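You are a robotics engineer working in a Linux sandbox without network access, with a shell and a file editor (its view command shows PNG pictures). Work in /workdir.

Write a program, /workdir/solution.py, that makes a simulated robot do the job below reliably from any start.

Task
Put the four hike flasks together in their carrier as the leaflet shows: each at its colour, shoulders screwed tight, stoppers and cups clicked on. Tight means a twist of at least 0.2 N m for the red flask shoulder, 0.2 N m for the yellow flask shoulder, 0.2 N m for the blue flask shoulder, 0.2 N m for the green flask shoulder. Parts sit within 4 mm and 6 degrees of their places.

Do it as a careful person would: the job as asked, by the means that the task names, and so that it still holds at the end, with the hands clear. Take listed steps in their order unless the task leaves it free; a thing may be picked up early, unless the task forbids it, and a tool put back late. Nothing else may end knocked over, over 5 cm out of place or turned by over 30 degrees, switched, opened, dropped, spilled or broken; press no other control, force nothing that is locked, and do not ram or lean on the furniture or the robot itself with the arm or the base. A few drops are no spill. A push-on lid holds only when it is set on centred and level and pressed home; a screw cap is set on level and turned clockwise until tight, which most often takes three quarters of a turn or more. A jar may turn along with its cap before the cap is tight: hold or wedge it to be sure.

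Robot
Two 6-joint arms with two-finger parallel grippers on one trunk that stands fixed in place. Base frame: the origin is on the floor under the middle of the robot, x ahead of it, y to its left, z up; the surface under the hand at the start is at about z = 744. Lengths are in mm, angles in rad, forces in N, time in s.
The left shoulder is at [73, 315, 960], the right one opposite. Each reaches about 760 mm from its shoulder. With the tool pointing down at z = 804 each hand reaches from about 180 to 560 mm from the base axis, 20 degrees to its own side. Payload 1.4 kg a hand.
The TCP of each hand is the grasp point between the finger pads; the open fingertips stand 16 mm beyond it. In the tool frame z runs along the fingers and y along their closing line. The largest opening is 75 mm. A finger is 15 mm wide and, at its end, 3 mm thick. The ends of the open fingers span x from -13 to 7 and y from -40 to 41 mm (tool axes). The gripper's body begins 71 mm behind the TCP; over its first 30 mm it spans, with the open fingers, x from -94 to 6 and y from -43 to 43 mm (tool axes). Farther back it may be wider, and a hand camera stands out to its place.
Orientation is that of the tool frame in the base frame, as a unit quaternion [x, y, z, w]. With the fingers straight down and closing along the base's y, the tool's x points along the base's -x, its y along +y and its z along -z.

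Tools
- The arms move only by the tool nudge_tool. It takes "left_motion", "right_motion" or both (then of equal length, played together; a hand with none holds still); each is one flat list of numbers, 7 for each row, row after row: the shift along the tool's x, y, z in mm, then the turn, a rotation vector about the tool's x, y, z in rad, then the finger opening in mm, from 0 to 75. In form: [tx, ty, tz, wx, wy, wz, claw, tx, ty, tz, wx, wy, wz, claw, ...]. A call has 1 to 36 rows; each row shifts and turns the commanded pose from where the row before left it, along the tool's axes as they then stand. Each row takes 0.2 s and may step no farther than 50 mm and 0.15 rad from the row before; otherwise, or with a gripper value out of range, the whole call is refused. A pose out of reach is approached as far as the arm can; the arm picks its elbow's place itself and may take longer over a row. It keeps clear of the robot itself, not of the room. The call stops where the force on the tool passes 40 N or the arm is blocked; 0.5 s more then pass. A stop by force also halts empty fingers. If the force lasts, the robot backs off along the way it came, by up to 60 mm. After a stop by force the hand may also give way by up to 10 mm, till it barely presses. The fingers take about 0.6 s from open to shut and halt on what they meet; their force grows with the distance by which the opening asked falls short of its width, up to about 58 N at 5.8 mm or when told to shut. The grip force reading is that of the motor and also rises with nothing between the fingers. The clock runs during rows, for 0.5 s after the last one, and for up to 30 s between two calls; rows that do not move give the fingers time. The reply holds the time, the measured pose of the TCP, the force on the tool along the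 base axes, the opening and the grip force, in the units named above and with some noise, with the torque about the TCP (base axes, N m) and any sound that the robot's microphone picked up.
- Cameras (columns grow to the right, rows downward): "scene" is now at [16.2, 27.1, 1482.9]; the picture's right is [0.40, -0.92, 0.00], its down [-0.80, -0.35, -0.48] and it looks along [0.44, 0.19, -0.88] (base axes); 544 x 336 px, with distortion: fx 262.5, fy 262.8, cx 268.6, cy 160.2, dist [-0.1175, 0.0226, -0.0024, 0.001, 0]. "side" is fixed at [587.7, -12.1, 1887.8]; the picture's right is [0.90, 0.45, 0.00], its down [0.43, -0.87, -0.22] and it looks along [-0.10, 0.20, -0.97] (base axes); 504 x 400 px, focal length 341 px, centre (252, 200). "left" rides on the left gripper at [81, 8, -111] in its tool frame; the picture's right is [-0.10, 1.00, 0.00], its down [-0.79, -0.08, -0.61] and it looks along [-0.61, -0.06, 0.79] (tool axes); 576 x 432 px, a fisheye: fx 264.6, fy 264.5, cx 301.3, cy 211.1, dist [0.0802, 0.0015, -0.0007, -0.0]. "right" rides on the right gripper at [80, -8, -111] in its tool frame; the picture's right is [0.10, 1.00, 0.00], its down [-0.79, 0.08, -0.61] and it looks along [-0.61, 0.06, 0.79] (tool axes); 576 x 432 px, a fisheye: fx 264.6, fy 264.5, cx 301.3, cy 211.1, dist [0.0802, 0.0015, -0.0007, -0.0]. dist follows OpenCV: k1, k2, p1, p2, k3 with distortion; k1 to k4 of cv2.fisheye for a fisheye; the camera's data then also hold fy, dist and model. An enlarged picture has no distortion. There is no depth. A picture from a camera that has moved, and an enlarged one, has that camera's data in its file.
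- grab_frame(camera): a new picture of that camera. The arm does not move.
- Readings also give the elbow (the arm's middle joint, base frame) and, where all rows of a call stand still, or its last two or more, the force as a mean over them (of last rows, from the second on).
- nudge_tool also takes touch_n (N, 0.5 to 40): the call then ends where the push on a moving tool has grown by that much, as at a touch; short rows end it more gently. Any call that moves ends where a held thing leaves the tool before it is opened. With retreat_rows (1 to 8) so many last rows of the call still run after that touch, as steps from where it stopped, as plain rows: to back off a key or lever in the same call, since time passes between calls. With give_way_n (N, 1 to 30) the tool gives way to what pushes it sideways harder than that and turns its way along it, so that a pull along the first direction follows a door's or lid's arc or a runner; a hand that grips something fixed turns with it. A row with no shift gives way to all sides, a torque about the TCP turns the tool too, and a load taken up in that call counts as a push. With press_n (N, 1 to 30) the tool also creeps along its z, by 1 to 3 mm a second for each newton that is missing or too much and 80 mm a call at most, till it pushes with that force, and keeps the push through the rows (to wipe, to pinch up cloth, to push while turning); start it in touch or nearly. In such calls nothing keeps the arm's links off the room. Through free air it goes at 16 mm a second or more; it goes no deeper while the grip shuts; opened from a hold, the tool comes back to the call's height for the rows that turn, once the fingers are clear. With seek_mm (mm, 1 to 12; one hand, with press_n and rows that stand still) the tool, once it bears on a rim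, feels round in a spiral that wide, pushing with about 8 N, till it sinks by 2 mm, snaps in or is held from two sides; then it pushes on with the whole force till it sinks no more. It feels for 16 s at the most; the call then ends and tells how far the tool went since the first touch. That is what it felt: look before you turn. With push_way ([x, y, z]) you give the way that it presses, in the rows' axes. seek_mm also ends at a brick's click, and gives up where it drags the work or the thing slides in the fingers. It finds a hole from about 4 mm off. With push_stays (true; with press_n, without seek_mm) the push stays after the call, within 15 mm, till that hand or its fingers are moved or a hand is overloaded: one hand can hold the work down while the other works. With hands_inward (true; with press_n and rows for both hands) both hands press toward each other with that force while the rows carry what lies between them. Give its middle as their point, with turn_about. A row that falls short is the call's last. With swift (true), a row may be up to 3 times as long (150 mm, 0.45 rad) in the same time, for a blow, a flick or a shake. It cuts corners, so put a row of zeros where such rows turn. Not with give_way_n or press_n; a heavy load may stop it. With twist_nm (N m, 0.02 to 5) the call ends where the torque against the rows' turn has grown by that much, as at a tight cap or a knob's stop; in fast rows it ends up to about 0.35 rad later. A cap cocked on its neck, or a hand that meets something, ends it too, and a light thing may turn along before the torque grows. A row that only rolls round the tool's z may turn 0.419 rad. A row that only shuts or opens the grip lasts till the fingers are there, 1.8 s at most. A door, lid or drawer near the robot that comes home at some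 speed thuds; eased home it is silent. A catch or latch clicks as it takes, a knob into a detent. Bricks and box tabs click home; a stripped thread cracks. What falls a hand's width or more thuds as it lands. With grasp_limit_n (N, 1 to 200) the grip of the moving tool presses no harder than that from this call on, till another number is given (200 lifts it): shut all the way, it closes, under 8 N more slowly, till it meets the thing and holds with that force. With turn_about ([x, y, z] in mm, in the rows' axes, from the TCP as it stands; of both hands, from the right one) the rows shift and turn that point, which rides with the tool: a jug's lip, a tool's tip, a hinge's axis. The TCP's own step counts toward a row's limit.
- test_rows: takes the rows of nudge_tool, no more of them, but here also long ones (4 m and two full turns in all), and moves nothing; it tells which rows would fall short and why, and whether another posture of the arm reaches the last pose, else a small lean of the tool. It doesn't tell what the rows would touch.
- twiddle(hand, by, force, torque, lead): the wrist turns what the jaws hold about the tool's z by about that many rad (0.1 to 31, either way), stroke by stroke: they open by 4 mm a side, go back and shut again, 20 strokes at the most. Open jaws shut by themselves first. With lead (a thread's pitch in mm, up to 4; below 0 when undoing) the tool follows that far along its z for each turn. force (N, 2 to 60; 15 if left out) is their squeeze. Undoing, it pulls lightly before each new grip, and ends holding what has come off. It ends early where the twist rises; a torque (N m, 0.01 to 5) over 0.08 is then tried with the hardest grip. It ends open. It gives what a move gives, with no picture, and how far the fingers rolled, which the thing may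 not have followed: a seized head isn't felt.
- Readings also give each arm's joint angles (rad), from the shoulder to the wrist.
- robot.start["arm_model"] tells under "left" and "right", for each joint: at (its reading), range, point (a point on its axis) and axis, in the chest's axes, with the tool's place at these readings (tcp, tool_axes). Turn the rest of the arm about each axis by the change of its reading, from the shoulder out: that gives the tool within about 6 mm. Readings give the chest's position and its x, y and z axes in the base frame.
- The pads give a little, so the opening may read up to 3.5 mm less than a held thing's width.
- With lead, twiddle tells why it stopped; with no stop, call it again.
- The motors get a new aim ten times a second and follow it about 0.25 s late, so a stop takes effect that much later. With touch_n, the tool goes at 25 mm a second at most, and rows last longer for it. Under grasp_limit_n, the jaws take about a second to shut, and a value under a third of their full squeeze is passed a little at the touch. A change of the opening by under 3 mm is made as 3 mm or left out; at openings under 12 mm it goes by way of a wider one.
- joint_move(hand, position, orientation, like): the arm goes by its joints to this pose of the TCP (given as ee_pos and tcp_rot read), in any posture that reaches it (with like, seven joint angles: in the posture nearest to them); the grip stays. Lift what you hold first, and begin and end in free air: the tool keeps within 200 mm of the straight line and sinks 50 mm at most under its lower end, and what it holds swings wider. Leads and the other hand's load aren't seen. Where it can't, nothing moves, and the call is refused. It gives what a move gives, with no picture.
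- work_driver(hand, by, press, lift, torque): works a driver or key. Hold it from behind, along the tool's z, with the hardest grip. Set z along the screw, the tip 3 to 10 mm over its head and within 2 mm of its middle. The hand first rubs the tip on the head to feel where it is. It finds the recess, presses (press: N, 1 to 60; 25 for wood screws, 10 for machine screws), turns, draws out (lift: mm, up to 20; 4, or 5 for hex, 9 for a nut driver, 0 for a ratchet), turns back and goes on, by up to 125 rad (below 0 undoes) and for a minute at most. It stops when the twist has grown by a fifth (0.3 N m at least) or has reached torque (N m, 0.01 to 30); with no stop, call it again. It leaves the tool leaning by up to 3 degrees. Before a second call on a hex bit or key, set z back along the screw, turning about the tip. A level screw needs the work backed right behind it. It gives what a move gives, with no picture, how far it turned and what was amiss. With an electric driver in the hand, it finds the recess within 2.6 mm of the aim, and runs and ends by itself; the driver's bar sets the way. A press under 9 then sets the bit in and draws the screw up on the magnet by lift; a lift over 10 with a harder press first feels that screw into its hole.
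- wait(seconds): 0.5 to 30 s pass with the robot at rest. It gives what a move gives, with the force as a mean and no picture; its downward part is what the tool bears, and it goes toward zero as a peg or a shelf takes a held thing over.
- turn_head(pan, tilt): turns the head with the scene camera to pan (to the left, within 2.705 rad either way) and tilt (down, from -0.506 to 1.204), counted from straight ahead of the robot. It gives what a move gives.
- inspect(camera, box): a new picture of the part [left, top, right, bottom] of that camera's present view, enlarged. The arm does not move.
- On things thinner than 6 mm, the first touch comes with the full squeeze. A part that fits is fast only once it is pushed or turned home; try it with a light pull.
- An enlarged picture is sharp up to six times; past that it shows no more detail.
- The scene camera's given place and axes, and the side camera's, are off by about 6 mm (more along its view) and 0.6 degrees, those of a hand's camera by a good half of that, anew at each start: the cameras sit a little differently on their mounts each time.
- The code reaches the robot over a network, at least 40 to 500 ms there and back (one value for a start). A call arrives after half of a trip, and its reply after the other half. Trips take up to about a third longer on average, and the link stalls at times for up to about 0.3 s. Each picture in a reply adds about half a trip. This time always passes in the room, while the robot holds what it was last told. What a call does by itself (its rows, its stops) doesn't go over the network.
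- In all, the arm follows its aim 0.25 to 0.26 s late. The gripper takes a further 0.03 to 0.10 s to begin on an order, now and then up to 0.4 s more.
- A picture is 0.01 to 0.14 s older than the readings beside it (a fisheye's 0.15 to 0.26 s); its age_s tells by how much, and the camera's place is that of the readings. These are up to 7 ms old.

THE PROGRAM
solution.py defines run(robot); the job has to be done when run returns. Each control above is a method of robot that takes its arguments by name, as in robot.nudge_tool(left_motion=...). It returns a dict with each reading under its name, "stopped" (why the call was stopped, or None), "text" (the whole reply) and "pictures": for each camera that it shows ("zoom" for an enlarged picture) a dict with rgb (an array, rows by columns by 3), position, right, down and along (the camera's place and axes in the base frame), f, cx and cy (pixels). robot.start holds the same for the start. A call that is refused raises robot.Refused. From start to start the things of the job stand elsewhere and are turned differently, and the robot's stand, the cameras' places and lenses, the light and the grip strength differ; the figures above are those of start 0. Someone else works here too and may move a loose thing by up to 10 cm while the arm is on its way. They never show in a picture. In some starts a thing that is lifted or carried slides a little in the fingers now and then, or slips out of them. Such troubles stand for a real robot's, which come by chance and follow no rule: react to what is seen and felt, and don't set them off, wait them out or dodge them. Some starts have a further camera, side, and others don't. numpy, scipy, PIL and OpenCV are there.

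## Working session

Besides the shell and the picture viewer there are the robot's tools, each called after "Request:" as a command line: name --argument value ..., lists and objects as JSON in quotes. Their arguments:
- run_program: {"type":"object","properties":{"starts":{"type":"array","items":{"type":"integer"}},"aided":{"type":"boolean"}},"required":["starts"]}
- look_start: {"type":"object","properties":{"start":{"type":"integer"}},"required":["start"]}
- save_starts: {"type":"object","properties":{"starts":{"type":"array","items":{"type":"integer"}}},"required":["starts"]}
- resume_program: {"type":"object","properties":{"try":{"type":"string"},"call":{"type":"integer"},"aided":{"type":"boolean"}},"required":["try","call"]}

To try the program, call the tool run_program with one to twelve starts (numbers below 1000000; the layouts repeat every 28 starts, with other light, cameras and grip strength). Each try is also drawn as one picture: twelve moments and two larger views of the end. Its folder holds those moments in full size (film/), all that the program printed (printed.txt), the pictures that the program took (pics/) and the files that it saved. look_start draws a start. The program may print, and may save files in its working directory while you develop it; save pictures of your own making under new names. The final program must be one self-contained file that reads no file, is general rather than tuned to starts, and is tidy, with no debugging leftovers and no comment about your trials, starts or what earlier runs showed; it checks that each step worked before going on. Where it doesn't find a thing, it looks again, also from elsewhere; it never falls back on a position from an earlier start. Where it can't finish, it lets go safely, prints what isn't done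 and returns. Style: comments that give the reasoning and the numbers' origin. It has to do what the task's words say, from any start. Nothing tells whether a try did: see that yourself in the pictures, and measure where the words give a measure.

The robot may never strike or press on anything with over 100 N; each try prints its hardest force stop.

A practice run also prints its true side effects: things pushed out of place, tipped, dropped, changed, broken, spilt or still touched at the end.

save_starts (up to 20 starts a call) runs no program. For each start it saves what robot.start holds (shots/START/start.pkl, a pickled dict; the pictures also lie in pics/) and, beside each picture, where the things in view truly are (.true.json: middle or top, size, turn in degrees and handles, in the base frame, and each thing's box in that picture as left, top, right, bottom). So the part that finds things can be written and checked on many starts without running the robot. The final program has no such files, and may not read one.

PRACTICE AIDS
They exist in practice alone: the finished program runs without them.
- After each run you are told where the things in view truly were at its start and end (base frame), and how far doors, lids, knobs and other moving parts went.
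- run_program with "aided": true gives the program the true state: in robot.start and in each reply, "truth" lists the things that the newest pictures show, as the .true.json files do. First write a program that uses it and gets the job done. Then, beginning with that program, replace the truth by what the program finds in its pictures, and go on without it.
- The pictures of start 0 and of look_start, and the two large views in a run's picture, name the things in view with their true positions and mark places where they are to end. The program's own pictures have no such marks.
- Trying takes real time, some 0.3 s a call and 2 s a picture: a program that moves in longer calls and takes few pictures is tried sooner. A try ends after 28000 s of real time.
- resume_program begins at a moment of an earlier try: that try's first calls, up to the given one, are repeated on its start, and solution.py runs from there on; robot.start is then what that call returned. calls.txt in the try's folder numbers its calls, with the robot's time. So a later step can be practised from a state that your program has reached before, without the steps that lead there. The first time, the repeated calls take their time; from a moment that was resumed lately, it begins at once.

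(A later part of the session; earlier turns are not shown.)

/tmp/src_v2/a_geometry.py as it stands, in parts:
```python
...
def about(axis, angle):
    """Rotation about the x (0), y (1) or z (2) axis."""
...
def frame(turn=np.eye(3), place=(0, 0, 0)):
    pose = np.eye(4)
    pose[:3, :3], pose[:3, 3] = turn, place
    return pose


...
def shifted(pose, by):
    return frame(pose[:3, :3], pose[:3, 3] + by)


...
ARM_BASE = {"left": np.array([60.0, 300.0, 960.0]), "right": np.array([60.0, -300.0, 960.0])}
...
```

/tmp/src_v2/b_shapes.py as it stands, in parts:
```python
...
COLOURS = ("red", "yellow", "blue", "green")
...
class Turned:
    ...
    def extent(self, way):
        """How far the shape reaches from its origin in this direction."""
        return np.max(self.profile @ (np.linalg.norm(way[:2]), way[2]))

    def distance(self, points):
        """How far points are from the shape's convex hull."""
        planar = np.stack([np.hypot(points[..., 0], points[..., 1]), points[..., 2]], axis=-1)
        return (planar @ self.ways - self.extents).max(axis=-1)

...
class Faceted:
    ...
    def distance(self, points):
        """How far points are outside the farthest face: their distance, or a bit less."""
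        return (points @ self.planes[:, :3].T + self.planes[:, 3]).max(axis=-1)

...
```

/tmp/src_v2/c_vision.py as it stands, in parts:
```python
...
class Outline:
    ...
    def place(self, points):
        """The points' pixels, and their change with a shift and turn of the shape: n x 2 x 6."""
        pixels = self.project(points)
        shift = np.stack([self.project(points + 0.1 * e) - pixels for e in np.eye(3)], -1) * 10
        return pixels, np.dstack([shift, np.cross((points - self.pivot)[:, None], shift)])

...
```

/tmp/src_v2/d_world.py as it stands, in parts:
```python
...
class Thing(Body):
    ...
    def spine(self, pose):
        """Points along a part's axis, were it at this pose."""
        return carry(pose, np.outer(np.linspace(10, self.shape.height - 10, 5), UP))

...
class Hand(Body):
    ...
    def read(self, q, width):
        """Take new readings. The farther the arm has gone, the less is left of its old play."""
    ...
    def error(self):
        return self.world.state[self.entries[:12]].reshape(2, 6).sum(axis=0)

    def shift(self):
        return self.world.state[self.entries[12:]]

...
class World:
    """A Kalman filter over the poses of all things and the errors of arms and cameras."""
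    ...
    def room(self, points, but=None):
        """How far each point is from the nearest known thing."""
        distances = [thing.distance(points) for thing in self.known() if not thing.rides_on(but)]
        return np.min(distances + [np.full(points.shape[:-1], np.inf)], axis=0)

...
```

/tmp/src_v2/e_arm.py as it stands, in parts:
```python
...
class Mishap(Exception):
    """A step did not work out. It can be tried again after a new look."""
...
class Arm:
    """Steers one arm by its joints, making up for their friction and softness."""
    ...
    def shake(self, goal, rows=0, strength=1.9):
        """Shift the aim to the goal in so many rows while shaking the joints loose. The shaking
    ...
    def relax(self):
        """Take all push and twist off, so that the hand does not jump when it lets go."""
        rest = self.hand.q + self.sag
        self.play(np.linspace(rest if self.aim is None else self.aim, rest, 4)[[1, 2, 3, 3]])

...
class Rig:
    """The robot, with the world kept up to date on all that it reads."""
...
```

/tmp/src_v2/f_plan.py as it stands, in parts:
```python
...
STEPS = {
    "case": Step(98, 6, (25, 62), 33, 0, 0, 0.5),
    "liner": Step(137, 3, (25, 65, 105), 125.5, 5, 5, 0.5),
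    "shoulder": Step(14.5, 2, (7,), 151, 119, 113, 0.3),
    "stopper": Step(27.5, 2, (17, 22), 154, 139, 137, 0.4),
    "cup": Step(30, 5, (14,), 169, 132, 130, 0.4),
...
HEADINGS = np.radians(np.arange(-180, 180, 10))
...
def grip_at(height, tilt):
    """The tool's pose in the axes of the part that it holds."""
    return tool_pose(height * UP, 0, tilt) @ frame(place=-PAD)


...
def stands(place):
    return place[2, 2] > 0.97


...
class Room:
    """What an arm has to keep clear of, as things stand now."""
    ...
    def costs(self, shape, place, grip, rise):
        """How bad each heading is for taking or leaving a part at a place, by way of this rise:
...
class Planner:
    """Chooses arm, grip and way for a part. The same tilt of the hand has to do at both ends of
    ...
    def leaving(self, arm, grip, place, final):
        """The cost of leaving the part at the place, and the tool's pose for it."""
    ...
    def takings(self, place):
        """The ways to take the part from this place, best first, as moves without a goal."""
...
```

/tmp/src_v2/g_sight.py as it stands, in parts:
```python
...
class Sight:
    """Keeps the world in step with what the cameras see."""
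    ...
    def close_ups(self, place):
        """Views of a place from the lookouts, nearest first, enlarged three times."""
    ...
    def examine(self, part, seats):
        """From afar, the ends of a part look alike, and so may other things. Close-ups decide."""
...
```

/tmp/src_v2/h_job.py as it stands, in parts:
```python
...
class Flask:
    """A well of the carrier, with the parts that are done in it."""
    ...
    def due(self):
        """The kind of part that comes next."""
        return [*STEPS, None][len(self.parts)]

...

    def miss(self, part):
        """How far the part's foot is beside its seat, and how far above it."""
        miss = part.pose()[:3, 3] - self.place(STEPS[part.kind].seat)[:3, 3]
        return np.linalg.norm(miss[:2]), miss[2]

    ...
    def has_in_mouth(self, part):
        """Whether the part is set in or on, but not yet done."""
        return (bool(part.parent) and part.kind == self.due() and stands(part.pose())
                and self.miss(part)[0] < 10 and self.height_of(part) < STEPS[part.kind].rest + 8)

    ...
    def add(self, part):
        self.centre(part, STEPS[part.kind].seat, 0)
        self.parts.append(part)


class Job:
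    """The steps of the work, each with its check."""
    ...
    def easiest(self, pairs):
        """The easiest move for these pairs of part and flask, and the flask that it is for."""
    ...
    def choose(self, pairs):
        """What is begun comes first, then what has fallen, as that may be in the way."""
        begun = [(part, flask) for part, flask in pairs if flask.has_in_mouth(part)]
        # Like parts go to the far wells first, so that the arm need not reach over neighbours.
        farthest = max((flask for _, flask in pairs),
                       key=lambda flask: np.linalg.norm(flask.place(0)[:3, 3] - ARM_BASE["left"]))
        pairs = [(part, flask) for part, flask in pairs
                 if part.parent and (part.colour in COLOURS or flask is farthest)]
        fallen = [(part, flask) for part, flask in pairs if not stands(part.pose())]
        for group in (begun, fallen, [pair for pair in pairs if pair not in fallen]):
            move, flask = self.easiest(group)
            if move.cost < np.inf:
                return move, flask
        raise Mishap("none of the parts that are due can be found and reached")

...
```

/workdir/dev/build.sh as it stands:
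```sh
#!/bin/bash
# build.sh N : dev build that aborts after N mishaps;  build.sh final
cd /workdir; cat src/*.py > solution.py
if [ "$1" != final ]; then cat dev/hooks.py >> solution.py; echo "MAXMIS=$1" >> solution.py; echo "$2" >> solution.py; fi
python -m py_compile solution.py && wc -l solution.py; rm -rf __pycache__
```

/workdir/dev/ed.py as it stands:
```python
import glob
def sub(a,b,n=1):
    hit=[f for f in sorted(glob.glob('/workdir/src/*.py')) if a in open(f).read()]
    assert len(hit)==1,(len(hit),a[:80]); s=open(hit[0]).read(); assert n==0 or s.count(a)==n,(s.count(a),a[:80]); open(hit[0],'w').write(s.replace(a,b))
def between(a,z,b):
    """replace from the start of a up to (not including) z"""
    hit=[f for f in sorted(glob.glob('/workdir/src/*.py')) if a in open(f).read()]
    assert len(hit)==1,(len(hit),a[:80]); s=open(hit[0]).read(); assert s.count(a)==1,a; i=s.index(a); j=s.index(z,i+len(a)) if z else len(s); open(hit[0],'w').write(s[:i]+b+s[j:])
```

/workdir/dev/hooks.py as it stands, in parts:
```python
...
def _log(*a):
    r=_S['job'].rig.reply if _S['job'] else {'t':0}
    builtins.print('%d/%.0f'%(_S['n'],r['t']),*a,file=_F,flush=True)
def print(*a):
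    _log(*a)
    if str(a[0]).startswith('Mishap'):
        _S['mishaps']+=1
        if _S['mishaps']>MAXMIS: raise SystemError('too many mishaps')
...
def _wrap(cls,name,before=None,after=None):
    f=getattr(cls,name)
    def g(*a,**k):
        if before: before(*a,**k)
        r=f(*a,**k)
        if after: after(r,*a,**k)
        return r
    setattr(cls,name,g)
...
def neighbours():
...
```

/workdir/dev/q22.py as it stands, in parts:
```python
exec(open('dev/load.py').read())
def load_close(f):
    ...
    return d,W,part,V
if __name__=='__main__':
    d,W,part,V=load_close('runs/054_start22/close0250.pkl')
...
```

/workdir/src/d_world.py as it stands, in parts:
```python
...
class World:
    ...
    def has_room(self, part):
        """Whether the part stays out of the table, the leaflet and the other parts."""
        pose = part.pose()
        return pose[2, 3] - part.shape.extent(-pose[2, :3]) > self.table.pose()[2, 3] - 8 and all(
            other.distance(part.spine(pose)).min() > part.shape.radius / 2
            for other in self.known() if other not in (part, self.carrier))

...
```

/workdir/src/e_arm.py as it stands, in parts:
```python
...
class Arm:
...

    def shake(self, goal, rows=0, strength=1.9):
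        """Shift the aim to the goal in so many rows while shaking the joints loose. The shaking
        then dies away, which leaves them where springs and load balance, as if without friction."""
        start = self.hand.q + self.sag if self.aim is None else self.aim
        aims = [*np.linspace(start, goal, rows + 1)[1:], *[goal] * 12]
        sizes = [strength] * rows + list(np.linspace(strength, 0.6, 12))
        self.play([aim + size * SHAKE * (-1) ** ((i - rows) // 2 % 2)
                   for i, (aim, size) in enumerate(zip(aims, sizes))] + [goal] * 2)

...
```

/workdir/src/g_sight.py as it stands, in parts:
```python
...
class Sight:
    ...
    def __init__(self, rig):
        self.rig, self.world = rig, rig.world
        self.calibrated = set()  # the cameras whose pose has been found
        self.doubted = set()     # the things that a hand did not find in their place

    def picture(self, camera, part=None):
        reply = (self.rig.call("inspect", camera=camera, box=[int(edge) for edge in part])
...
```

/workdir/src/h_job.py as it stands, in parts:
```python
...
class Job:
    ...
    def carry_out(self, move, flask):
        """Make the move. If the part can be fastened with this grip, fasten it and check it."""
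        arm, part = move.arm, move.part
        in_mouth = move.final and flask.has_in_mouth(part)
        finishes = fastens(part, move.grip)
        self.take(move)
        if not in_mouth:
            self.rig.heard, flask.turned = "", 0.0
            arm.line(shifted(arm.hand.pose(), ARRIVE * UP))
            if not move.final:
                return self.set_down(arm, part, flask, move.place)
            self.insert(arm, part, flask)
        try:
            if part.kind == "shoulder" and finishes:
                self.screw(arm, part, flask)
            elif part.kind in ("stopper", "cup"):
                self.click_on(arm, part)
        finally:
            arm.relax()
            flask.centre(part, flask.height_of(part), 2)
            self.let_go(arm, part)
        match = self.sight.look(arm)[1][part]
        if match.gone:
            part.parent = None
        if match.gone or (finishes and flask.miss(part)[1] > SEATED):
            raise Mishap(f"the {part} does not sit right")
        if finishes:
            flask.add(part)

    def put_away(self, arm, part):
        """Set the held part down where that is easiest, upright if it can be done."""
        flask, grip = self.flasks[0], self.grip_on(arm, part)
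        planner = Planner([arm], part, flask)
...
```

```bash
cd /workdir; cat src/a_geometry.py; ls shots; python - <<'E'
import json,glob,numpy as np
for s in range(24):
    try: T=json.load(open(glob.glob('shots/%d/pics/*scene.true.json'%s)[0]))
    except Exception as e: print(s,e); continue
    T=T if isinstance(T,list) else T.get('things',T)
    c=[t for t in T if 'carrier' in t['name']]
    if not c: print(s,'-'); continue
    c=c[0]; a=np.radians(c['yaw']); R=np.array([[np.cos(a),-np.sin(a)],[np.sin(a),np.cos(a)]])
    W=[np.array(c['centre'][:2])+R@(-120+80*i,10) for i in range(4)]
    print(s,c['centre'],c['yaw'],[int(min(np.linalg.norm(w-(53,315)),np.linalg.norm(w-(53,-315)))) for w in W])
E
```

```text
"""Put four flasks together in their carrier: cases, liners, shoulders, stoppers, cups.

The head camera finds all parts by their outlines. The hand cameras then measure each part
and its seat from close by; one Kalman filter joins all these pictures and so also learns
how far the arms truly are from their readings. Lengths are in mm, angles in rad.
"""
import functools
import itertools
from collections import Counter, namedtuple

import cv2
import numpy as np
from scipy.spatial import ConvexHull
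from scipy.spatial.transform import Rotation

# ---------------------------------------------------------------------------- geometry

UP = np.array([0.0, 0.0, 1.0])


def unit(v):
    v = np.asarray(v, float)
    return v / (np.linalg.norm(v, axis=-1, keepdims=True) + 1e-12)


def rotation(vector):
    return Rotation.from_rotvec(vector).as_matrix()


def rotation_vector(matrix):
    return Rotation.from_matrix(matrix).as_rotvec()


def about(axis, angle):
    """Rotation about the x (0), y (1) or z (2) axis."""
    i, j = (axis + 1) % 3, (axis + 2) % 3
    matrix = np.eye(3)
    matrix[i, i] = matrix[j, j] = np.cos(angle)
    matrix[j, i] = np.sin(angle)
    matrix[i, j] = -matrix[j, i]
    return matrix


def frame(turn=np.eye(3), place=(0, 0, 0)):
    pose = np.eye(4)
    pose[:3, :3], pose[:3, 3] = turn, place
    return pose


def inverse(pose):
    return frame(pose[:3, :3].T, -pose[:3, :3].T @ pose[:3, 3])


def carry(pose, points):
    return np.asarray(points) @ pose[:3, :3].T + pose[:3, 3]


def shifted(pose, by):
    return frame(pose[:3, :3], pose[:3, 3] + by)


def twist(motion, pivot):
    """The transform that turns by motion[3:] about the pivot and shifts by motion[:3]."""
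    turn = rotation(motion[3:])
    return frame(turn, pivot + motion[:3] - turn @ pivot)


def twist_columns(axes, origins, pivot):
    """How turns about these axes shift and turn a body, taken at the pivot: 6 x n."""
    return np.vstack([np.cross(axes, pivot - origins).T, axes.T])


def bearing(vector):
    return np.arctan2(vector[1], vector[0])


# ---------------------------------------------------------------------------- kinematics

# Link lengths and joint ranges, from the robot's arm model. Joint 1 turns the arm's plane,
# joints 2 to 4 bend in that plane, and joints 5 and 6 cross at the wrist.
ARM_BASE = {"left": np.array([60.0, 300.0, 960.0]), "right": np.array([60.0, -300.0, 960.0])}
SHOULDER_OUT, UPPER_ARM, WRIST_LINK = 20.0, 264.0, 74.0
FOREARM = np.array([-60.0, 0.0, 245.0])
WRIST_TO_TCP = np.array([44.0, 0.0, 166.3])
JOINT_MIN = np.array([-2.58, -1.535, 0.035, -1.535, -1.535, -2.059])
JOINT_MAX = np.array([2.58, 2.059, 3.054, 1.535, 1.535, 2.059])
STRAIGHT_ELBOW = np.arctan2(-FOREARM[0], FOREARM[2])


def tool_pose(place, heading, tilt):
    """Fingers closing level, and pointing down but for a tilt out toward the heading."""
    return frame(about(2, heading) @ about(1, np.pi - tilt), place)


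def forward(side, q):
    """The tool's pose, and each joint's axis with a point on it."""
    plane = about(2, q[0])
    upper = plane @ about(1, q[1])
    fore = upper @ about(1, q[2])
    link = fore @ about(1, q[3])
    tool = link @ about(0, q[4]) @ about(2, q[5])
    shoulder = ARM_BASE[side] + SHOULDER_OUT * plane[:, 0]
    elbow = shoulder + UPPER_ARM * upper[:, 2]
    fourth = elbow + fore @ FOREARM
    wrist = fourth + WRIST_LINK * link[:, 2]
    axes = np.array([UP, plane[:, 1], plane[:, 1], plane[:, 1], link[:, 0], tool[:, 2]])
    origins = np.array([ARM_BASE[side], shoulder, elbow, fourth, wrist, wrist])
    return frame(tool, wrist + tool @ WRIST_TO_TCP), axes, origins


def jacobian(side, q, pivot):
    _, axes, origins = forward(side, q)
    return twist_columns(axes, origins, pivot)


def backward(side, pose):
    """The joint angles for a tool pose, and the room that the elbow has left: below zero when
    it is nearly straight, as the tool can hardly be steered along the arm there."""
    wrist = carry(pose, -WRIST_TO_TCP) - ARM_BASE[side]
    first = bearing(wrist)
    m = about(2, -first) @ pose[:3, :3]
    pitch = (np.arctan2(m[0, 2], m[2, 2]) + np.pi / 2) % (2 * np.pi) - np.pi / 2
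    out = np.hypot(wrist[0], wrist[1]) - SHOULDER_OUT - WRIST_LINK * np.sin(pitch)
    high = wrist[2] - WRIST_LINK * np.cos(pitch)
    fore = np.linalg.norm(FOREARM)
    cosine = (out ** 2 + high ** 2 - UPPER_ARM ** 2 - fore ** 2) / (2 * UPPER_ARM * fore)
    needed = np.arccos(np.clip(cosine, -1, 1))
    bend = max(needed, 0.1)
    second = np.arctan2(out, high) - np.arctan2(fore * np.sin(bend),
                                                UPPER_ARM + fore * np.cos(bend))
    third = bend + STRAIGHT_ELBOW
    q = np.array([first, second, third, pitch - second - third,
                  -np.arcsin(np.clip(m[1, 2], -1, 1)), np.arctan2(m[1, 0], m[1, 1])])
    return q, (needed - 0.15) / 3


0
1
10
11
12
13
2
3
4
5
6
7
8
9
0 [492.0, 189.0, 764.0] -88.0 [444, 455, 479, 515]
1 [565.0, 193.0, 752.0] -86.0 [513, 525, 548, 582]
2 [557.0, 217.0, 767.0] -95.0 [524, 520, 528, 548]
3 [477.0, 232.0, 760.0] -96.0 [447, 440, 447, 467]
4 [538.0, 193.0, 765.0] -95.0 [505, 505, 517, 541]
5 [587.0, 303.0, 759.0] 72.0 [502, 514, 537, 571]
6 [584.0, 264.0, 755.0] -90.0 [545, 541, 548, 567]
7 [493.0, 217.0, 755.0] -73.0 [414, 441, 480, 528]
8 [501.0, 144.0, 766.0] -94.0 [469, 479, 501, 535]
9 [557.0, 277.0, 769.0] -87.0 [514, 511, 521, 543]
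10 [594.0, 191.0, 757.0] -92.0 [555, 558, 573, 598]
11 [564.0, 183.0, 761.0] -94.0 [529, 531, 546, 571]
12 [558.0, 103.0, 761.0] -96.0 [535, 547, 569, 583]
13 [559.0, 249.0, 755.0] 100.0 [549, 514, 490, 477]
14 list index out of range
15 list index out of range
16 list index out of range
17 list index out of range
18 list index out of range
19 list index out of range
20 list index out of range
21 list index out of range
22 list index out of range
23 list index out of range
```

```bash
cd /workdir; python - <<'E'
exec(open('dev/ed.py').read())
sub("""        \"\"\"Whether the part stays out of the table, the leaflet and the other parts.\"\"\"
        pose = part.pose()
        return pose[2, 3] - part.shape.extent(-pose[2, :3]) > self.table.pose()[2, 3] - 8 and all(
            other.distance(part.spine(pose)).min() > part.shape.radius / 2
""","""        \"\"\"Whether the part stays out of the table, the leaflet and the other parts. It may well
        touch them, even with an end, so only the inner stretch of its axis has to keep off.\"\"\"
        pose = part.pose()
        return pose[2, 3] - part.shape.extent(-pose[2, :3]) > self.table.pose()[2, 3] - 8 and all(
            other.distance(part.spine(pose)[1:-1]).min() > part.shape.radius / 3
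""")
sub("""        self.doubted = set()     # the things that a hand did not find in their place
""","""        self.doubted = set()     # the things that a hand did not find in their place
        self.strays = set()      # the parts that have been lost and found again
""")
sub("""        part.parent = None
        views = self.close_ups(middle)
""","""        part.parent = None
        self.strays.add(part)
        views = self.close_ups(middle)
""")
sub("""            raise Mishap(f"the {part} does not sit right")
        if finishes:
""","""            raise Mishap(f"the {part} does not sit right")
        if part.kind == "case" and part in self.sight.strays:  # either end would fit the well
            self.sight.examine(part, [part.pose()])
            if part.parent and part.pose()[2, 2] < 0:
                raise Mishap(f"the {part} is upside down")
        if finishes:
""")
E
cat >> dev/hooks.py <<'E'
def flip_once():
    done=[]
    def a(r,s,p,*k):
        if p.kind=='case' and p.parent and not done:
            done.append(1); p.local=p.local@frame(about(0,np.pi),2*p.shape.middle); _log('FORCED FLIP')
    _wrap(Sight,'examine',after=a)
E
dev/build.sh 5 "upto('case'); flip_once(); RESUME='/workdir/dev/st22.pkl'"; cat runs/050_start19/printed.txt
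```

```text
2230 solution.py
The green shoulder is tightened with 0.47 N m.
The blue shoulder is tightened with 0.46 N m.
The yellow shoulder is tightened with 0.44 N m.
Mishap: none of the parts that are due can be found and reached.
Mishap: the red shoulder sits awkwardly in the fingers.
The red shoulder is tightened with 0.52 N m.
Mishap: the stopper is no longer where it was.
Mishap: the stopper is no longer where it was.
Mishap: the stopper did not click.
The red flask is done.
The yellow flask is done.
The blue flask is done.
The green flask is done.
```

Request:
resume_program --try "050_start22" --call 176 --aided true

```text
start 22: the program crashed; ended at 1214 s after 363 calls; force stops 0; side effects: none; picture: runs/055_start22/film.png
truly, at the start (base frame, mm): flask carrier middle [543.0, 215.0, 760.0], turned -96.0 degrees; red flask case middle [577.0, 437.0, 803.0], turned -125.0 degrees; flask liner middle [653.0, 128.0, 813.0], turned 68.0 degrees; yellow flask case middle [564.0, 562.0, 803.0], turned -63.0 degrees; flask liner middle [581.0, -231.0, 813.0], turned -126.0 degrees; blue flask case middle [538.0, 749.0, 803.0], turned -108.0 degrees; flask liner middle [468.0, -61.0, 813.0], turned -164.0 degrees; green flask case middle [694.0, 666.0, 803.0], turned -8.0 degrees; flask liner middle [576.0, -56.0, 813.0], turned 76.0 degrees; red flask shoulder middle [423.0, 545.0, 760.0], turned -178.0 degrees; flask stopper middle [453.0, 372.0, 755.0], turned -105.0 degrees; red flask cup middle [251.0, -133.0, 764.0], turned 144.0 degrees; yellow flask shoulder middle [375.0, 301.0, 760.0], turned -96.0 degrees; flask stopper middle [445.0, 283.0, 755.0], turned -81.0 degrees; yellow flask cup middle [371.0, 52.0, 764.0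], turned -91.0 degrees; blue flask shoulder middle [371.0, 698.0, 760.0], turned -66.0 degrees
truly, at the end (base frame, mm): flask carrier middle [543.0, 215.0, 760.0], turned -96.0 degrees; red flask case middle [564.0, 333.0, 810.0], turned -134.0 degrees; flask liner middle [653.0, 128.0, 813.0], turned 68.0 degrees; yellow flask case middle [556.0, 254.0, 810.0], turned -57.0 degrees; flask liner middle [581.0, -231.0, 813.0], turned -126.0 degrees; blue flask case middle [548.0, 174.0, 810.0], turned -127.0 degrees; flask liner middle [468.0, -61.0, 813.0], turned -164.0 degrees; green flask case middle [540.0, 94.0, 810.0], turned -88.0 degrees; flask liner middle [576.0, -56.0, 813.0], turned 76.0 degrees; red flask shoulder middle [421.0, 546.0, 760.0], turned -178.0 degrees; flask stopper middle [433.0, 342.0, 755.0], turned -113.0 degrees; red flask cup middle [251.0, -133.0, 764.0], turned 144.0 degrees; yellow flask shoulder middle [375.0, 301.0, 760.0], turned -96.0 degrees; flask stopper middle [445.0, 283.0, 755.0], turned -81.0 degrees; yellow flask cup middle [371.0, 52.0, 764.0], turned -91.0 degrees; blue flask shoulder middle [371.0, 698.0, 760.0], turned -66.0 degrees
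[1, 1, 1, 1] mishaps 2 real 656 cpu 135 MB 787 1 1 2
Traceback (most recent call last):
  File "solution.py", line 2218, in run
    try: _run(robot)
         ~~~~^^^^^^^
  File "solution.py", line 2073, in run
    job.do()
    ~~~~~~^^
  File "solution.py", line 2065, in do
    if not self.attempt(functools.partial(self.fit_one, kind), 7):
           ~~~~~~~~~~~~^^^^^^^^^^^^^^^^^^^^^^^^^^^^^^^^^^^^^^^^^^
  File "solution.py", line 2005, in attempt
    action(earlier)
    ~~~~~~^^^^^^^^^
  File "solution.py", line 2104, in g
    r=f(*a,**k)
  File "solution.py", line 2049, in fit_one
    move, flask = self.choose(pairs)
                  ~~~~~~~~~~~^^^^^^^
  File "solution.py", line 2104, in g
    r=f(*a,**k)
  File "solution.py", line 2029, in choose
    farthest = max((flask for _, flask in pairs),
ValueError: max() iterable argument is empty
```

```bash
cd /workdir; grep -E "MOVE|FREE|Mishap|FLIP|DONE|TEXT" runs/055_start22/log.txt | cut -c1-170
```

```text
159/431 Mishap: none of the parts that are due can be found and reached.
204/502   FREE 18 12 green case est[429. 466. 769.] err[-3.1  5.2 -1.4] tilt 89.8/90 4.61/90 3.17/95 -0.15/164
250/597   FREE 27 9 green case est[428. 466. 770.] err[-4.1  5.5 -0.1] tilt 89.7/90 3.76/90 1.94/91 -0.11/90
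250/597 FORCED FLIP
250/597   FREE 24 12 stopper est[431. 347. 755.] err[-1.8  5.  -0.1] tilt 4.1/0 5.29/4 2.12/29 -0.2/90
295/696   FREE 44 8 stopper est[426. 348. 752.] err[-6.6  5.5 -2.6] tilt 0.6/0 5.29/1 -0.1/180 -0.13/70
295/696 MOVE green case -> [318.7 -15.7 767.6] left tilt 0.4 cost 9.1 real 228
317/765 DONE green case green case est[353. -76. 768.] err[-0.6 -4.5 -2.4] tilt 90.0/90
317/765 MOVE green case -> green right tilt 0.6 cost 5.5 real 271
401/940   FREE 27 10 green case est[536. 100. 808.] err[-5.2  4.5 -2.4] tilt 179.9/180 2.35/180 1.82/2 -0.11/90
401/940 Mishap: the green case is upside down.
415/956 MOVE green case -> [363.7 -75.7 768.3] right tilt 0.9 cost 11.6 real 444
437/1033 DONE green case green case est[ 395. -128.  768.] err[-5.8  3.  -1.7] tilt 90.0/90
437/1033 MOVE green case -> green right tilt 0.6 cost 6.0 real 493
521/1213   FREE 27 10 green case est[537.  97. 808.] err[-3.5  3.4 -1.9] tilt 1.2/0 3.45/1 1.54/180 0.07/90
521/1213 DONE green case TRUE rel well [0.  0.  0.4] tilt 0
```

```bash
cd /workdir; python - <<'E'
exec(open('dev/ed.py').read())
sub("self.sight.examine(part, [part.pose()])","self.sight.examine(part, ())")
E
dev/build.sh 6 "only('red'); neighbours()"
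```

```text
2230 solution.py
```

Request:
run_program --starts '[47,75]' --aided true

```text
start 47: the program ran to its end; ended at 1601 s after 768 calls; force stops 0; side effects: none; picture: runs/056_start47/film.png
truly, at the start (base frame, mm): flask carrier middle [642.0, 168.0, 760.0], turned 98.0 degrees; red flask case middle [735.0, 553.0, 803.0], turned 115.0 degrees; flask liner middle [524.0, -225.0, 813.0], turned 28.0 degrees; yellow flask case middle [501.0, 334.0, 803.0], turned 10.0 degrees; flask liner middle [691.0, -200.0, 813.0], turned 72.0 degrees; blue flask case middle [497.0, 485.0, 803.0], turned -123.0 degrees; flask liner middle [699.0, -313.0, 813.0], turned -155.0 degrees; green flask case middle [601.0, 484.0, 803.0], turned -123.0 degrees; flask liner middle [488.0, -13.0, 813.0], turned -139.0 degrees; red flask shoulder middle [359.0, 408.0, 760.0], turned -84.0 degrees; flask stopper middle [482.0, 257.0, 755.0], turned -92.0 degrees; red flask cup middle [452.0, -328.0, 764.0], turned 55.0 degrees; yellow flask shoulder middle [358.0, 231.0, 760.0], turned -1.0 degrees; flask stopper middle [461.0, 203.0, 755.0], turned 121.0 degrees; yellow flask cup middle [372.0, -127.0, 764.0], turned -134.0 degrees; blue flask shoulder middle [467.0, 584.0, 760.0], turned -98.0 degrees
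truly, at the end (base frame, mm): flask carrier middle [641.0, 168.0, 760.0], turned 98.0 degrees; red flask case middle [646.0, 48.0, 810.0], turned 51.0 degrees; flask liner middle [524.0, -225.0, 813.0], turned 28.0 degrees; yellow flask case middle [501.0, 334.0, 803.0], turned 10.0 degrees; flask liner middle [691.0, -200.0, 813.0], turned 72.0 degrees; blue flask case middle [497.0, 485.0, 803.0], turned -123.0 degrees; flask liner middle [699.0, -313.0, 813.0], turned -155.0 degrees; green flask case middle [601.0, 484.0, 803.0], turned -123.0 degrees; flask liner middle [646.0, 49.0, 825.0], turned -175.0 degrees; red flask shoulder middle [646.0, 48.0, 880.0], turned -111.0 degrees; flask stopper middle [482.0, 257.0, 755.0], turned -92.0 degrees; red flask cup middle [646.0, 48.0, 901.0], turned 103.0 degrees; yellow flask shoulder middle [358.0, 231.0, 760.0], turned -1.0 degrees; flask stopper middle [646.0, 49.0, 899.0], turned 76.0 degrees; yellow flask cup middle [372.0, -127.0, 764.0], turned -134.0 degrees; blue flask shoulder middle [467.0, 584.0, 760.0], turned -98.0 degrees
[5] mishaps 2 real 1410 cpu 141 MB 849 1 1 2

start 75: the program ran to its end; ended at 475 s after 205 calls; force stops 0; side effects: none; picture: runs/056_start75/film.png
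truly, at the start (base frame, mm): flask carrier middle [642.0, 168.0, 757.0], turned 98.0 degrees; red flask case middle [735.0, 553.0, 799.0], turned 115.0 degrees; flask liner middle [524.0, -225.0, 810.0], turned 28.0 degrees; yellow flask case middle [501.0, 334.0, 799.0], turned 10.0 degrees; flask liner middle [691.0, -200.0, 810.0], turned 72.0 degrees; blue flask case middle [497.0, 485.0, 799.0], turned -123.0 degrees; flask liner middle [699.0, -313.0, 810.0], turned -155.0 degrees; green flask case middle [601.0, 484.0, 799.0], turned -123.0 degrees; flask liner middle [488.0, -13.0, 810.0], turned -139.0 degrees; red flask shoulder middle [359.0, 408.0, 757.0], turned -84.0 degrees; flask stopper middle [482.0, 257.0, 752.0], turned -92.0 degrees; red flask cup middle [452.0, -328.0, 760.0], turned 55.0 degrees; yellow flask shoulder middle [358.0, 231.0, 757.0], turned -1.0 degrees; flask stopper middle [461.0, 203.0, 752.0], turned 121.0 degrees; yellow flask cup middle [372.0, -127.0, 760.0], turned -134.0 degrees; blue flask shoulder middle [467.0, 584.0, 757.0], turned -98.0 degrees
truly, at the end (base frame, mm): flask carrier middle [642.0, 168.0, 757.0], turned 98.0 degrees; red flask case middle [649.0, 47.0, 806.0], turned 108.0 degrees; flask liner middle [524.0, -225.0, 810.0], turned 28.0 degrees; yellow flask case middle [501.0, 334.0, 799.0], turned 10.0 degrees; flask liner middle [691.0, -200.0, 810.0], turned 72.0 degrees; blue flask case middle [497.0, 485.0, 799.0], turned -123.0 degrees; flask liner middle [699.0, -313.0, 810.0], turned -155.0 degrees; green flask case middle [601.0, 484.0, 799.0], turned -123.0 degrees; flask liner middle [649.0, 48.0, 822.0], turned -120.0 degrees; red flask shoulder middle [359.0, 408.0, 757.0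], turned -84.0 degrees; flask stopper middle [482.0, 257.0, 752.0], turned -92.0 degrees; red flask cup middle [452.0, -328.0, 760.0], turned 55.0 degrees; yellow flask shoulder middle [358.0, 231.0, 757.0], turned -1.0 degrees; flask stopper middle [461.0, 203.0, 752.0], turned 121.0 degrees; yellow flask cup middle [372.0, -127.0, 760.0], turned -134.0 degrees; blue flask shoulder middle [467.0, 584.0, 757.0], turned -98.0 degrees
too many mishaps
[2] mishaps 7 real 453 cpu 88 MB 365 1 1 2
```

```bash
cd /workdir; for s in 47 75; do grep -E "MOVE|FREE|Mishap|FLIP|DONE|TEXT|tight|push [123]" runs/056_start$s/log.txt | cut -c1-170; done
```

```text
49/110 MOVE red case -> [440.   50.  738.8] left tilt 1.2 cost 9.2 real 109
71/164 DONE red case red case est[445.  47. 801.] err[ 0.1 -2.7 -1.6] tilt 0.0/0
71/164 MOVE red case -> red left tilt 0.8 cost 2.7 real 154
120/290 DONE red case TRUE rel well [0.  0.  0.4] tilt 0
120/290 MOVE liner -> red left tilt 1.0 cost 5.6 real 282
156/374 DONE liner TRUE rel well [-1.   0.   5.2] tilt 0
156/374 MOVE red shoulder -> red left tilt 0.9 cost 20.0 real 378
564/1184 The red shoulder is tightened with 0.37 N m.
568/1190 DONE red shoulder TRUE rel well [  0.   0. 113.] tilt 0
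568/1190 MOVE stopper -> red left tilt 0.9 cost 6.5 real 1050
571/1196 Mishap: the stopper is no longer where it was.
621/1279   FREE 25 12 stopper est[483. 124. 753.]  tilt 2.8 5.48/3 1.43/42 0.0/180
668/1376   FREE 45 10 stopper est[482. 125. 750.]  tilt 0.2 7.51/0 -0.11/160 -0.11/70
668/1376 MOVE stopper -> red left tilt 0.9 cost 6.9 real 1216
690/1441   TEXT nudge_tool ['heard: snap']
690/1441   push 12 [ 8.4 -5.9] TRUE rel well [ -3.    1.  137.9] tilt 1
694/1446 DONE stopper TRUE rel well [  1.    0.  136.9] tilt 0
694/1446 MOVE red cup -> red right tilt 1.0 cost 10.1 real 1282
721/1525   push 12 [ 6.7 -5.3] TRUE rel well [ -1.   -1.  131.5] tilt 0
722/1529   push 19 [  9.1 -11.6] TRUE rel well [ -1.   -1.  131.5] tilt 0
723/1533   TEXT nudge_tool ['heard: snap', 'stops so far: 1', 'stopped in row 16 (right hand): the arm was blocked; the commanded pose is now the measured one'] [-0.5, 0.
727/1539 Mishap: the right arm stopped in row 16 (right hand): the arm was blocked; the commanded pose is now the measured one.
741/1551 MOVE red cup -> red left tilt 0.9 cost 6.7 real 1381
755/1586 DONE red cup TRUE rel well [  0.    0.  130.5] tilt 0
49/128 MOVE red case -> [440.   50.  736.5] left tilt 1.2 cost 9.5 real 116
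74/202 DONE red case red case est[443.  47. 799.] err[-3.9  1.4  0.1] tilt 0.0/0
74/202 MOVE red case -> red left tilt 0.8 cost 2.8 real 178
102/280 DONE red case TRUE rel well [ 0.   0.  -0.6] tilt 0
102/280 MOVE liner -> red left tilt 1.0 cost 6.0 real 251
140/385 DONE liner TRUE rel well [0.  1.  5.2] tilt 0
140/385 Mishap: none of the parts that are due can be found and reached.
155/408 Mishap: none of the parts that are due can be found and reached.
165/420 Mishap: none of the parts that are due can be found and reached.
175/432 Mishap: none of the parts that are due can be found and reached.
185/444 Mishap: none of the parts that are due can be found and reached.
195/457 Mishap: none of the parts that are due can be found and reached.
205/469 Mishap: none of the parts that are due can be found and reached.
```

```bash
cd /workdir; cat > dev/q75.py <<'E'
exec(open('dev/load.py').read())
def job_of(f):
    d=pickle.load(open(f,'rb')); j=Job.__new__(Job); r=j.rig=Rig.__new__(Rig); w=j.world=r.world=World(); r.arms=[Arm(r,w.hands[s]) for s in('right','left')]
    B=[w.table,w.head,w.carrier,w.leaflet]+w.parts+[b for h in w.hands.values() for b in(h,h.camera,h.gripper)]
    w.state,w.covariance=d['x'],d['P']
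    for b,(p,l,v) in zip(B,d['B']): b.parent,b.local,b.pivot=(None if p is None else B[p]),l,v
    j.flasks=[Flask(w,c) for c in COLOURS]
    for p in d['F']:
        if p: j.flasks[COLOURS.index(B[p[0]].colour)].parts=[B[i] for i in p]
    j.table_edges=d['E']; j.sight=Sight(r); return j
if __name__=='__main__':
  for f in('runs/056_start75/state0140.pkl','runs/056_start47/state0156.pkl'):
    j=job_of(f); w=j.world; fl=j.flasks[0]; part=w.parts[8]; st=STEPS['shoulder']; print(fl.place(113)[:3,3])
    for arm in j.rig.arms:
        print(arm.side,arm.hand.error(),arm.hand.shift())
        for tilt in(.7,.8,.9,1,1.1,1.2):
            g=grip_at(st.grip,tilt); room=Room(arm.hand,75,[part,*fl.parts]); out=[]
            for rise in(73,10):
                c=room.costs(part.shape,fl.place(113),g,rise); out.append({int(round(np.degrees(h))):round(float(x),1) for h,x in zip(HEADINGS,c) if x<99})
            print(tilt,*out)
E
python dev/q75.py; grep -E "HARD" runs/056_start47/log.txt | cut -c1-330; grep -c closed runs/056_start47/log.txt
```

```text
[644.87  49.71 856.75]
right [-0.01  0.01  0.01  0.05 -0.02  0.08] [ 9.68 -1.28  1.76]
0.7 {} {}
0.8 {} {}
0.9 {30: 5.3} {10: 1.6, 20: 0.9, 30: 0.8, 40: 0.9, 50: 1.3}
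1 {10: 1.2, 20: 0.8, 30: 0.7, 40: 0.7, 50: 1.0, 60: 5.7} {0: 1.3, 10: 0.8, 20: 0.6, 30: 0.5, 40: 0.5, 50: 0.7, 60: 1.1}
1.1 {0: 1.2, 10: 0.8, 20: 0.6, 30: 0.5, 40: 0.5, 50: 0.7, 60: 1.0} {-10: 1.9, 0: 1.0, 10: 0.7, 20: 0.5, 30: 0.4, 40: 0.4, 50: 0.6, 60: 0.9, 70: 1.4}
1.2 {-10: 1.8, 0: 1.0, 10: 0.7, 20: 0.5, 30: 0.4, 40: 0.4, 50: 0.6, 60: 0.9, 70: 1.4} {-10: 1.4, 0: 0.9, 10: 0.6, 20: 0.4, 30: 0.4, 40: 0.4, 50: 0.6, 60: 0.8, 70: 1.2, 80: 3.3}
left [ 0.    0.02 -0.02 -0.    0.03  0.03] [-7.44  5.03  1.89]
0.7 {} {}
0.8 {-30: 2.4, -20: 2.1} {-50: 1.5, -40: 0.9, -30: 0.7, -20: 0.7, -10: 0.8, 0: 1.2}
0.9 {-50: 1.3, -40: 0.8, -30: 0.6, -20: 0.6, -10: 0.8, 0: 1.1} {-60: 1.4, -50: 0.8, -40: 0.6, -30: 0.5, -20: 0.5, -10: 0.6, 0: 0.8, 10: 1.2}
1 {-60: 1.4, -50: 0.8, -40: 0.6, -30: 0.5, -20: 0.5, -10: 0.5, 0: 0.8, 10: 1.2} {-70: 2.6, -60: 1.0, -50: 0.7, -40: 0.5, -30: 0.4, -20: 0.4, -10: 0.5, 0: 0.6, 10: 0.9, 20: 1.6}
1.1 {-70: 2.2, -60: 1.0, -50: 0.7, -40: 0.5, -30: 0.4, -20: 0.4, -10: 0.5, 0: 0.7, 10: 1.0, 20: 1.6} {-70: 1.4, -60: 0.9, -50: 0.6, -40: 0.4, -30: 0.3, -20: 0.3, -10: 0.4, 0: 0.6, 10: 0.9, 20: 1.3}
1.2 {-70: 1.5, -60: 1.0, -50: 0.7, -40: 0.5, -30: 0.3, -20: 0.3, -10: 0.4, 0: 0.6, 10: 0.9, 20: 1.4, 30: 4.2} {-70: 1.4, -60: 1.0, -50: 0.7, -40: 0.5, -30: 0.3, -20: 0.3, -10: 0.4, 0: 0.6, 10: 0.9, 20: 1.3, 30: 2.1}
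[641.38  46.41 859.06]
right [-0.    0.01  0.03  0.04 -0.02  0.09] [13.82 -4.98  2.71]
0.7 {} {}
0.8 {} {30: 4.2}
0.9 {20: 2.5, 30: 1.5, 40: 1.8} {10: 1.2, 20: 0.8, 30: 0.7, 40: 0.7, 50: 1.0, 60: 2.3}
1 {0: 5.1, 10: 1.0, 20: 0.7, 30: 0.6, 40: 0.7, 50: 0.9, 60: 1.7} {0: 1.2, 10: 0.7, 20: 0.5, 30: 0.5, 40: 0.5, 50: 0.6, 60: 0.9, 70: 2.3}
1.1 {0: 1.1, 10: 0.7, 20: 0.5, 30: 0.4, 40: 0.5, 50: 0.6, 60: 0.9, 70: 1.9} {-10: 1.6, 0: 0.9, 10: 0.6, 20: 0.5, 30: 0.4, 40: 0.4, 50: 0.6, 60: 0.8, 70: 1.2}
1.2 {-10: 1.6, 0: 1.0, 10: 0.6, 20: 0.5, 30: 0.4, 40: 0.4, 50: 0.6, 60: 0.8, 70: 1.3} {-10: 1.3, 0: 0.9, 10: 0.6, 20: 0.4, 30: 0.3, 40: 0.4, 50: 0.5, 60: 0.7, 70: 1.1, 80: 2.0}
left [ 0.    0.01 -0.   -0.01  0.03  0.04] [-2.63  0.92  1.29]
0.7 {} {-30: 1.6, -20: 1.5, -10: 2.6}
0.8 {-40: 2.0, -30: 1.2, -20: 1.1, -10: 1.6} {-50: 1.1, -40: 0.7, -30: 0.6, -20: 0.6, -10: 0.7, 0: 1.0, 10: 2.6}
0.9 {-50: 1.0, -40: 0.7, -30: 0.6, -20: 0.6, -10: 0.7, 0: 0.9, 10: 2.0} {-60: 1.1, -50: 0.7, -40: 0.5, -30: 0.4, -20: 0.4, -10: 0.5, 0: 0.7, 10: 1.0, 20: 4.3}
1 {-60: 1.1, -50: 0.7, -40: 0.5, -30: 0.4, -20: 0.4, -10: 0.5, 0: 0.7, 10: 1.1, 20: 2.7} {-70: 1.7, -60: 0.9, -50: 0.6, -40: 0.5, -30: 0.4, -20: 0.4, -10: 0.5, 0: 0.6, 10: 0.9, 20: 1.4}
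1.1 {-70: 1.6, -60: 1.0, -50: 0.6, -40: 0.5, -30: 0.4, -20: 0.4, -10: 0.5, 0: 0.6, 10: 0.9, 20: 1.5} {-70: 1.3, -60: 0.9, -50: 0.6, -40: 0.4, -30: 0.3, -20: 0.3, -10: 0.4, 0: 0.6, 10: 0.9, 20: 1.3, 30: 3.6}
1.2 {-70: 1.4, -60: 1.0, -50: 0.7, -40: 0.5, -30: 0.3, -20: 0.3, -10: 0.4, 0: 0.6, 10: 0.9, 20: 1.3, 30: 2.5} {-80: 2.8, -70: 1.3, -60: 0.9, -50: 0.6, -40: 0.4, -30: 0.3, -20: 0.3, -10: 0.4, 0: 0.6, 10: 0.9, 20: 1.3, 30: 2.0}
533/1118   HARD 28 q0 [-0.53  1.06  0.81  0.51 -0.57 -0.53] goal [ 0.06 -0.13  0.28 -0.26  0.3   0.3 ] went [ 0.06 -0.13  0.3  -0.25  0.27  0.28] lead [ 0.    0.22  0.14  0.46  0.06 -0.  ] pad [ -5.36   4.16 -12.25] turn [ 0.01  0.02 -0.32] [3.3, -3.6, 21.5] [-0.14, -0.22, 0.26]
555/1166   HARD 28 q0 [-0.53  1.06  0.82  0.5  -0.57 -0.53] goal [ 0.06 -0.13  0.27 -0.25  0.31  0.3 ] went [ 0.06 -0.13  0.29 -0.24  0.27  0.26] lead [ 0.    0.22  0.14  0.46  0.06 -0.  ] pad [ -6.13   4.95 -11.88] turn [ 0.01  0.03 -0.3 ] [4.3, -4.1, 20.9] [-0.16, -0.37, 0.47]
564/1184   HARD 28 q0 [-0.53  1.06  0.82  0.49 -0.57 -0.53] goal [ 0.06 -0.13  0.27 -0.25  0.31  0.3 ] went [ 0.06 -0.12  0.28 -0.22  0.25  0.26] lead [ 0.    0.22  0.14  0.46  0.06 -0.  ] pad [ -6.49   6.05 -12.09] turn [ 0.01  0.03 -0.29] [1.0, -1.6, 21.6] [-0.18, -0.3, 0.5]
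48
```

```bash
cd /workdir; cat > dev/q76.py <<'E'
__name__='x'; exec(open('dev/q75.py').read())
def fill(j,upto,also=()):
    w=j.world
    for f in j.flasks: f.parts=[]
    used=[]
    for k in list(STEPS)[:upto+1]:
        for f in j.flasks:
            if k==list(STEPS)[upto] and f.colour not in also: continue
            p=next(p for p in w.parts if p.kind==k and p not in used and p.colour in(f.colour,'grey')); used.append(p); f.add(p)
    return used
if len(sys.argv)>1:
 for dx in(0,12,25):
  for upto in(2,3,4):
    for also in((),('yellow','blue','green')):
        j=job_of('runs/056_start75/state0140.pkl'); w=j.world; w.carrier.local=shifted(w.carrier.local,(dx,0,0)); used=fill(j,upto,also); fl=j.flasks[0]
        pairs=[(p,fl) for p in w.parts if p.kind==fl.due() and p not in used and p.colour in('red','grey')][:1]
        m,_=j.easiest(pairs); P=Planner(j.rig.arms,*pairs[0]); st=STEPS[fl.due()]
        print(dx,fl.due(),len(also),'cost %.1f'%m.cost,m.arm and (m.arm.side,round(np.arccos(-m.tool[2,2]),2),m.final),'leave',[np.array([P.leaving(a,grip_at(st.grip,t),fl.place(st.seat),True)[0] for t in(.7,.8,.9,1,1.1)]).round(1) for a in j.rig.arms],'take',sorted((round(float(np.arccos(-x.tool[2,2])),1),round(float(x.cost),1)) for x in P.takings(pairs[0][0].pose()))[-3:])
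E
python dev/q76.py 1 | sed 's/np.float64//g; s/array//g'
```

```text
0 shoulder 0 cost 20.7 ('left', (0.9), True) leave [([ inf,  inf,  inf, 17.6, 19.6]), ([ inf,  inf, 16.8, 18.3, 20.5])] take [(0.7, 1.9), (0.8, 2.4), (0.9, 3.8)]
0 shoulder 3 cost inf None leave [([ inf,  inf,  inf, 17.9, 19.8]), ([ inf,  inf,  inf, 19.1, 21.3])] take [(0.7, 1.8), (0.8, 2.2), (0.9, 3.7)]
0 stopper 0 cost 6.9 ('left', (0.9), True) leave [([inf, inf, inf, 6.4, 8.1]), ([inf, inf, 4.7, 6.1, 8. ])] take [(0.9, 2.2), (1.0, 4.7), (1.0, 4.8)]
0 stopper 3 cost 6.5 ('left', (0.9), True) leave [([inf, inf, inf, 6.4, 8.1]), ([inf, inf, 4.8, 6.3, 8.2])] take [(0.9, 2.1), (1.0, 4.4), (1.0, 4.8)]
0 cup 0 cost 10.1 ('right', (1.0), True) leave [([inf, inf, inf, 6.8, 8.3]), ([inf, inf, 5.5, 6.9, 8.7])] take [(0.8, 0.9), (0.9, 1.4), (1.0, 3.2)]
0 cup 3 cost 10.4 ('right', (1.0), True) leave [([inf, inf, inf, 7.2, 8.6]), ([ inf,  inf,  9.4,  8.1, 10. ])] take [(0.8, 0.9), (0.9, 1.4), (1.0, 3.2)]
12 shoulder 0 cost 20.9 ('left', (0.9), True) leave [([ inf,  inf,  inf, 17.9, 19.7]), ([ inf,  inf, 17. , 18.4, 20.6])] take [(0.7, 1.9), (0.8, 2.4), (0.9, 3.8)]
12 shoulder 3 cost inf None leave [([ inf,  inf,  inf, 18.2, 19.9]), ([ inf,  inf,  inf, 19.2, 21.3])] take [(0.7, 1.8), (0.8, 2.2), (0.9, 3.7)]
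12 stopper 0 cost 7.2 ('left', (0.9), True) leave [([inf, inf, inf, 6.7, 8.1]), ([inf, inf, 5. , 6.2, 8.1])] take [(0.9, 2.2), (1.0, 4.7), (1.0, 4.8)]
12 stopper 3 cost 6.8 ('left', (0.9), True) leave [([inf, inf, inf, 6.8, 8.2]), ([inf, inf, 5.1, 6.4, 8.2])] take [(0.9, 2.1), (1.0, 4.4), (1.0, 4.8)]
12 cup 0 cost 11.1 ('right', (1.0), True) leave [([inf, inf, inf, 7.9, 8.4]), ([inf, inf, 6.3, 7. , 8.8])] take [(0.8, 0.9), (0.9, 1.4), (1.0, 3.2)]
12 cup 3 cost 11.7 ('right', (1.0), True) leave [([inf, inf, inf, 8.4, 8.7]), ([ inf,  inf, 16.9,  8.3, 10. ])] take [(0.8, 0.9), (0.9, 1.4), (1.0, 3.2)]
25 shoulder 0 cost inf None leave [([ inf,  inf,  inf, 19. , 19.9]), ([ inf,  inf,  inf, 18.6, 20.6])] take [(0.7, 1.9), (0.8, 2.4), (0.9, 3.8)]
25 shoulder 3 cost inf None leave [([ inf,  inf,  inf, 19.4, 20.1]), ([ inf,  inf,  inf, 19.4, 21.4])] take [(0.7, 1.8), (0.8, 2.2), (0.9, 3.7)]
25 stopper 0 cost 10.8 ('left', (0.9), True) leave [([inf, inf, inf, inf, 8.3]), ([inf, inf, 8.6, 6.3, 8.1])] take [(0.9, 2.2), (1.0, 4.7), (1.0, 4.8)]
25 stopper 3 cost 10.4 ('left', (0.9), True) leave [([inf, inf, inf, inf, 8.3]), ([inf, inf, 8.7, 6.5, 8.3])] take [(0.9, 2.1), (1.0, 4.4), (1.0, 4.8)]
25 cup 0 cost 14.4 ('right', (0.5), False) leave [([inf, inf, inf, inf, 8.7]), ([inf, inf, inf, 7.2, 8.9])] take [(0.8, 0.9), (0.9, 1.4), (1.0, 3.2)]
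25 cup 3 cost 16.3 ('right', (0.4), False) leave [([inf, inf, inf, inf, 9.1]), ([ inf,  inf,  inf,  9.4, 10.1])] take [(0.8, 0.9), (0.9, 1.4), (1.0, 3.2)]
```

```bash
cd /workdir; python - <<'E'
exec(open('dev/ed.py').read())
between("""        \"\"\"What is begun comes first, then what has fallen""","""            move, flask = self.easiest(group)""","""        \"\"\"What is begun comes first, then what has fallen, as that may be in the way. Like parts
        go to the far wells first, so that the hand need not reach past filled neighbours. Beyond
        600 mm it is tilted too far for that, so there the same goes for all parts.\"\"\"
        begun = [(part, flask) for part, flask in pairs if flask.has_in_mouth(part)]
        farthest = max((flask for _, flask in pairs), key=Flask.distance)
        pairs = [(part, flask) for part, flask in pairs
                 if part.parent and (part.colour in COLOURS or flask is farthest)]
        fallen = [(part, flask) for part, flask in pairs if not stands(part.pose())]
        standing = [pair for pair in pairs if pair not in fallen]
        remote = [pair for pair in standing if pair[1] is farthest and farthest.distance() > 600]
        for group in (begun, fallen, remote, standing):
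""")
sub("""    def miss(self, part):
""","""    def distance(self):
        \"\"\"How far the well is from the left arm, before which the carrier stands.\"\"\"
        return np.linalg.norm(self.place(0)[:2, 3] - ARM_BASE["left"][:2])

    def miss(self, part):
""")
sub("""    def shake(self, goal, rows=0, strength=1.9):
""","""    def shake(self, goal, rows=0, strength=1.9, then=()):
""")
sub("""enumerate(zip(aims, sizes))] + [goal] * 2)""","""enumerate(zip(aims, sizes))] + [goal, goal, *then])""")
between("""        \"\"\"Push straight down from where the hand is.\"\"\"""","""    def relax(self):""","""        \"\"\"Push straight down from where the hand is. A hard push eases off to 15 N within the
        call, as a stretched arm would end too far off its aim.\"\"\"
        rest, give = self.hand.q + self.sag, self.give(self.hand.q)
        self.shake(rest + force * give, 2, strength, [rest + 15 * give] if force > 15 else [])

""")
E
grep -n "distance(self)" -A3 src/h_job.py; dev/build.sh 6 "only('red','yellow'); MAXREAL=5000"
```

```text
30:    def distance(self):
31-        """How far the well is from the left arm, before which the carrier stands."""
32-        return np.linalg.norm(self.place(0)[:2, 3] - ARM_BASE["left"][:2])
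33-
2238 solution.py
```

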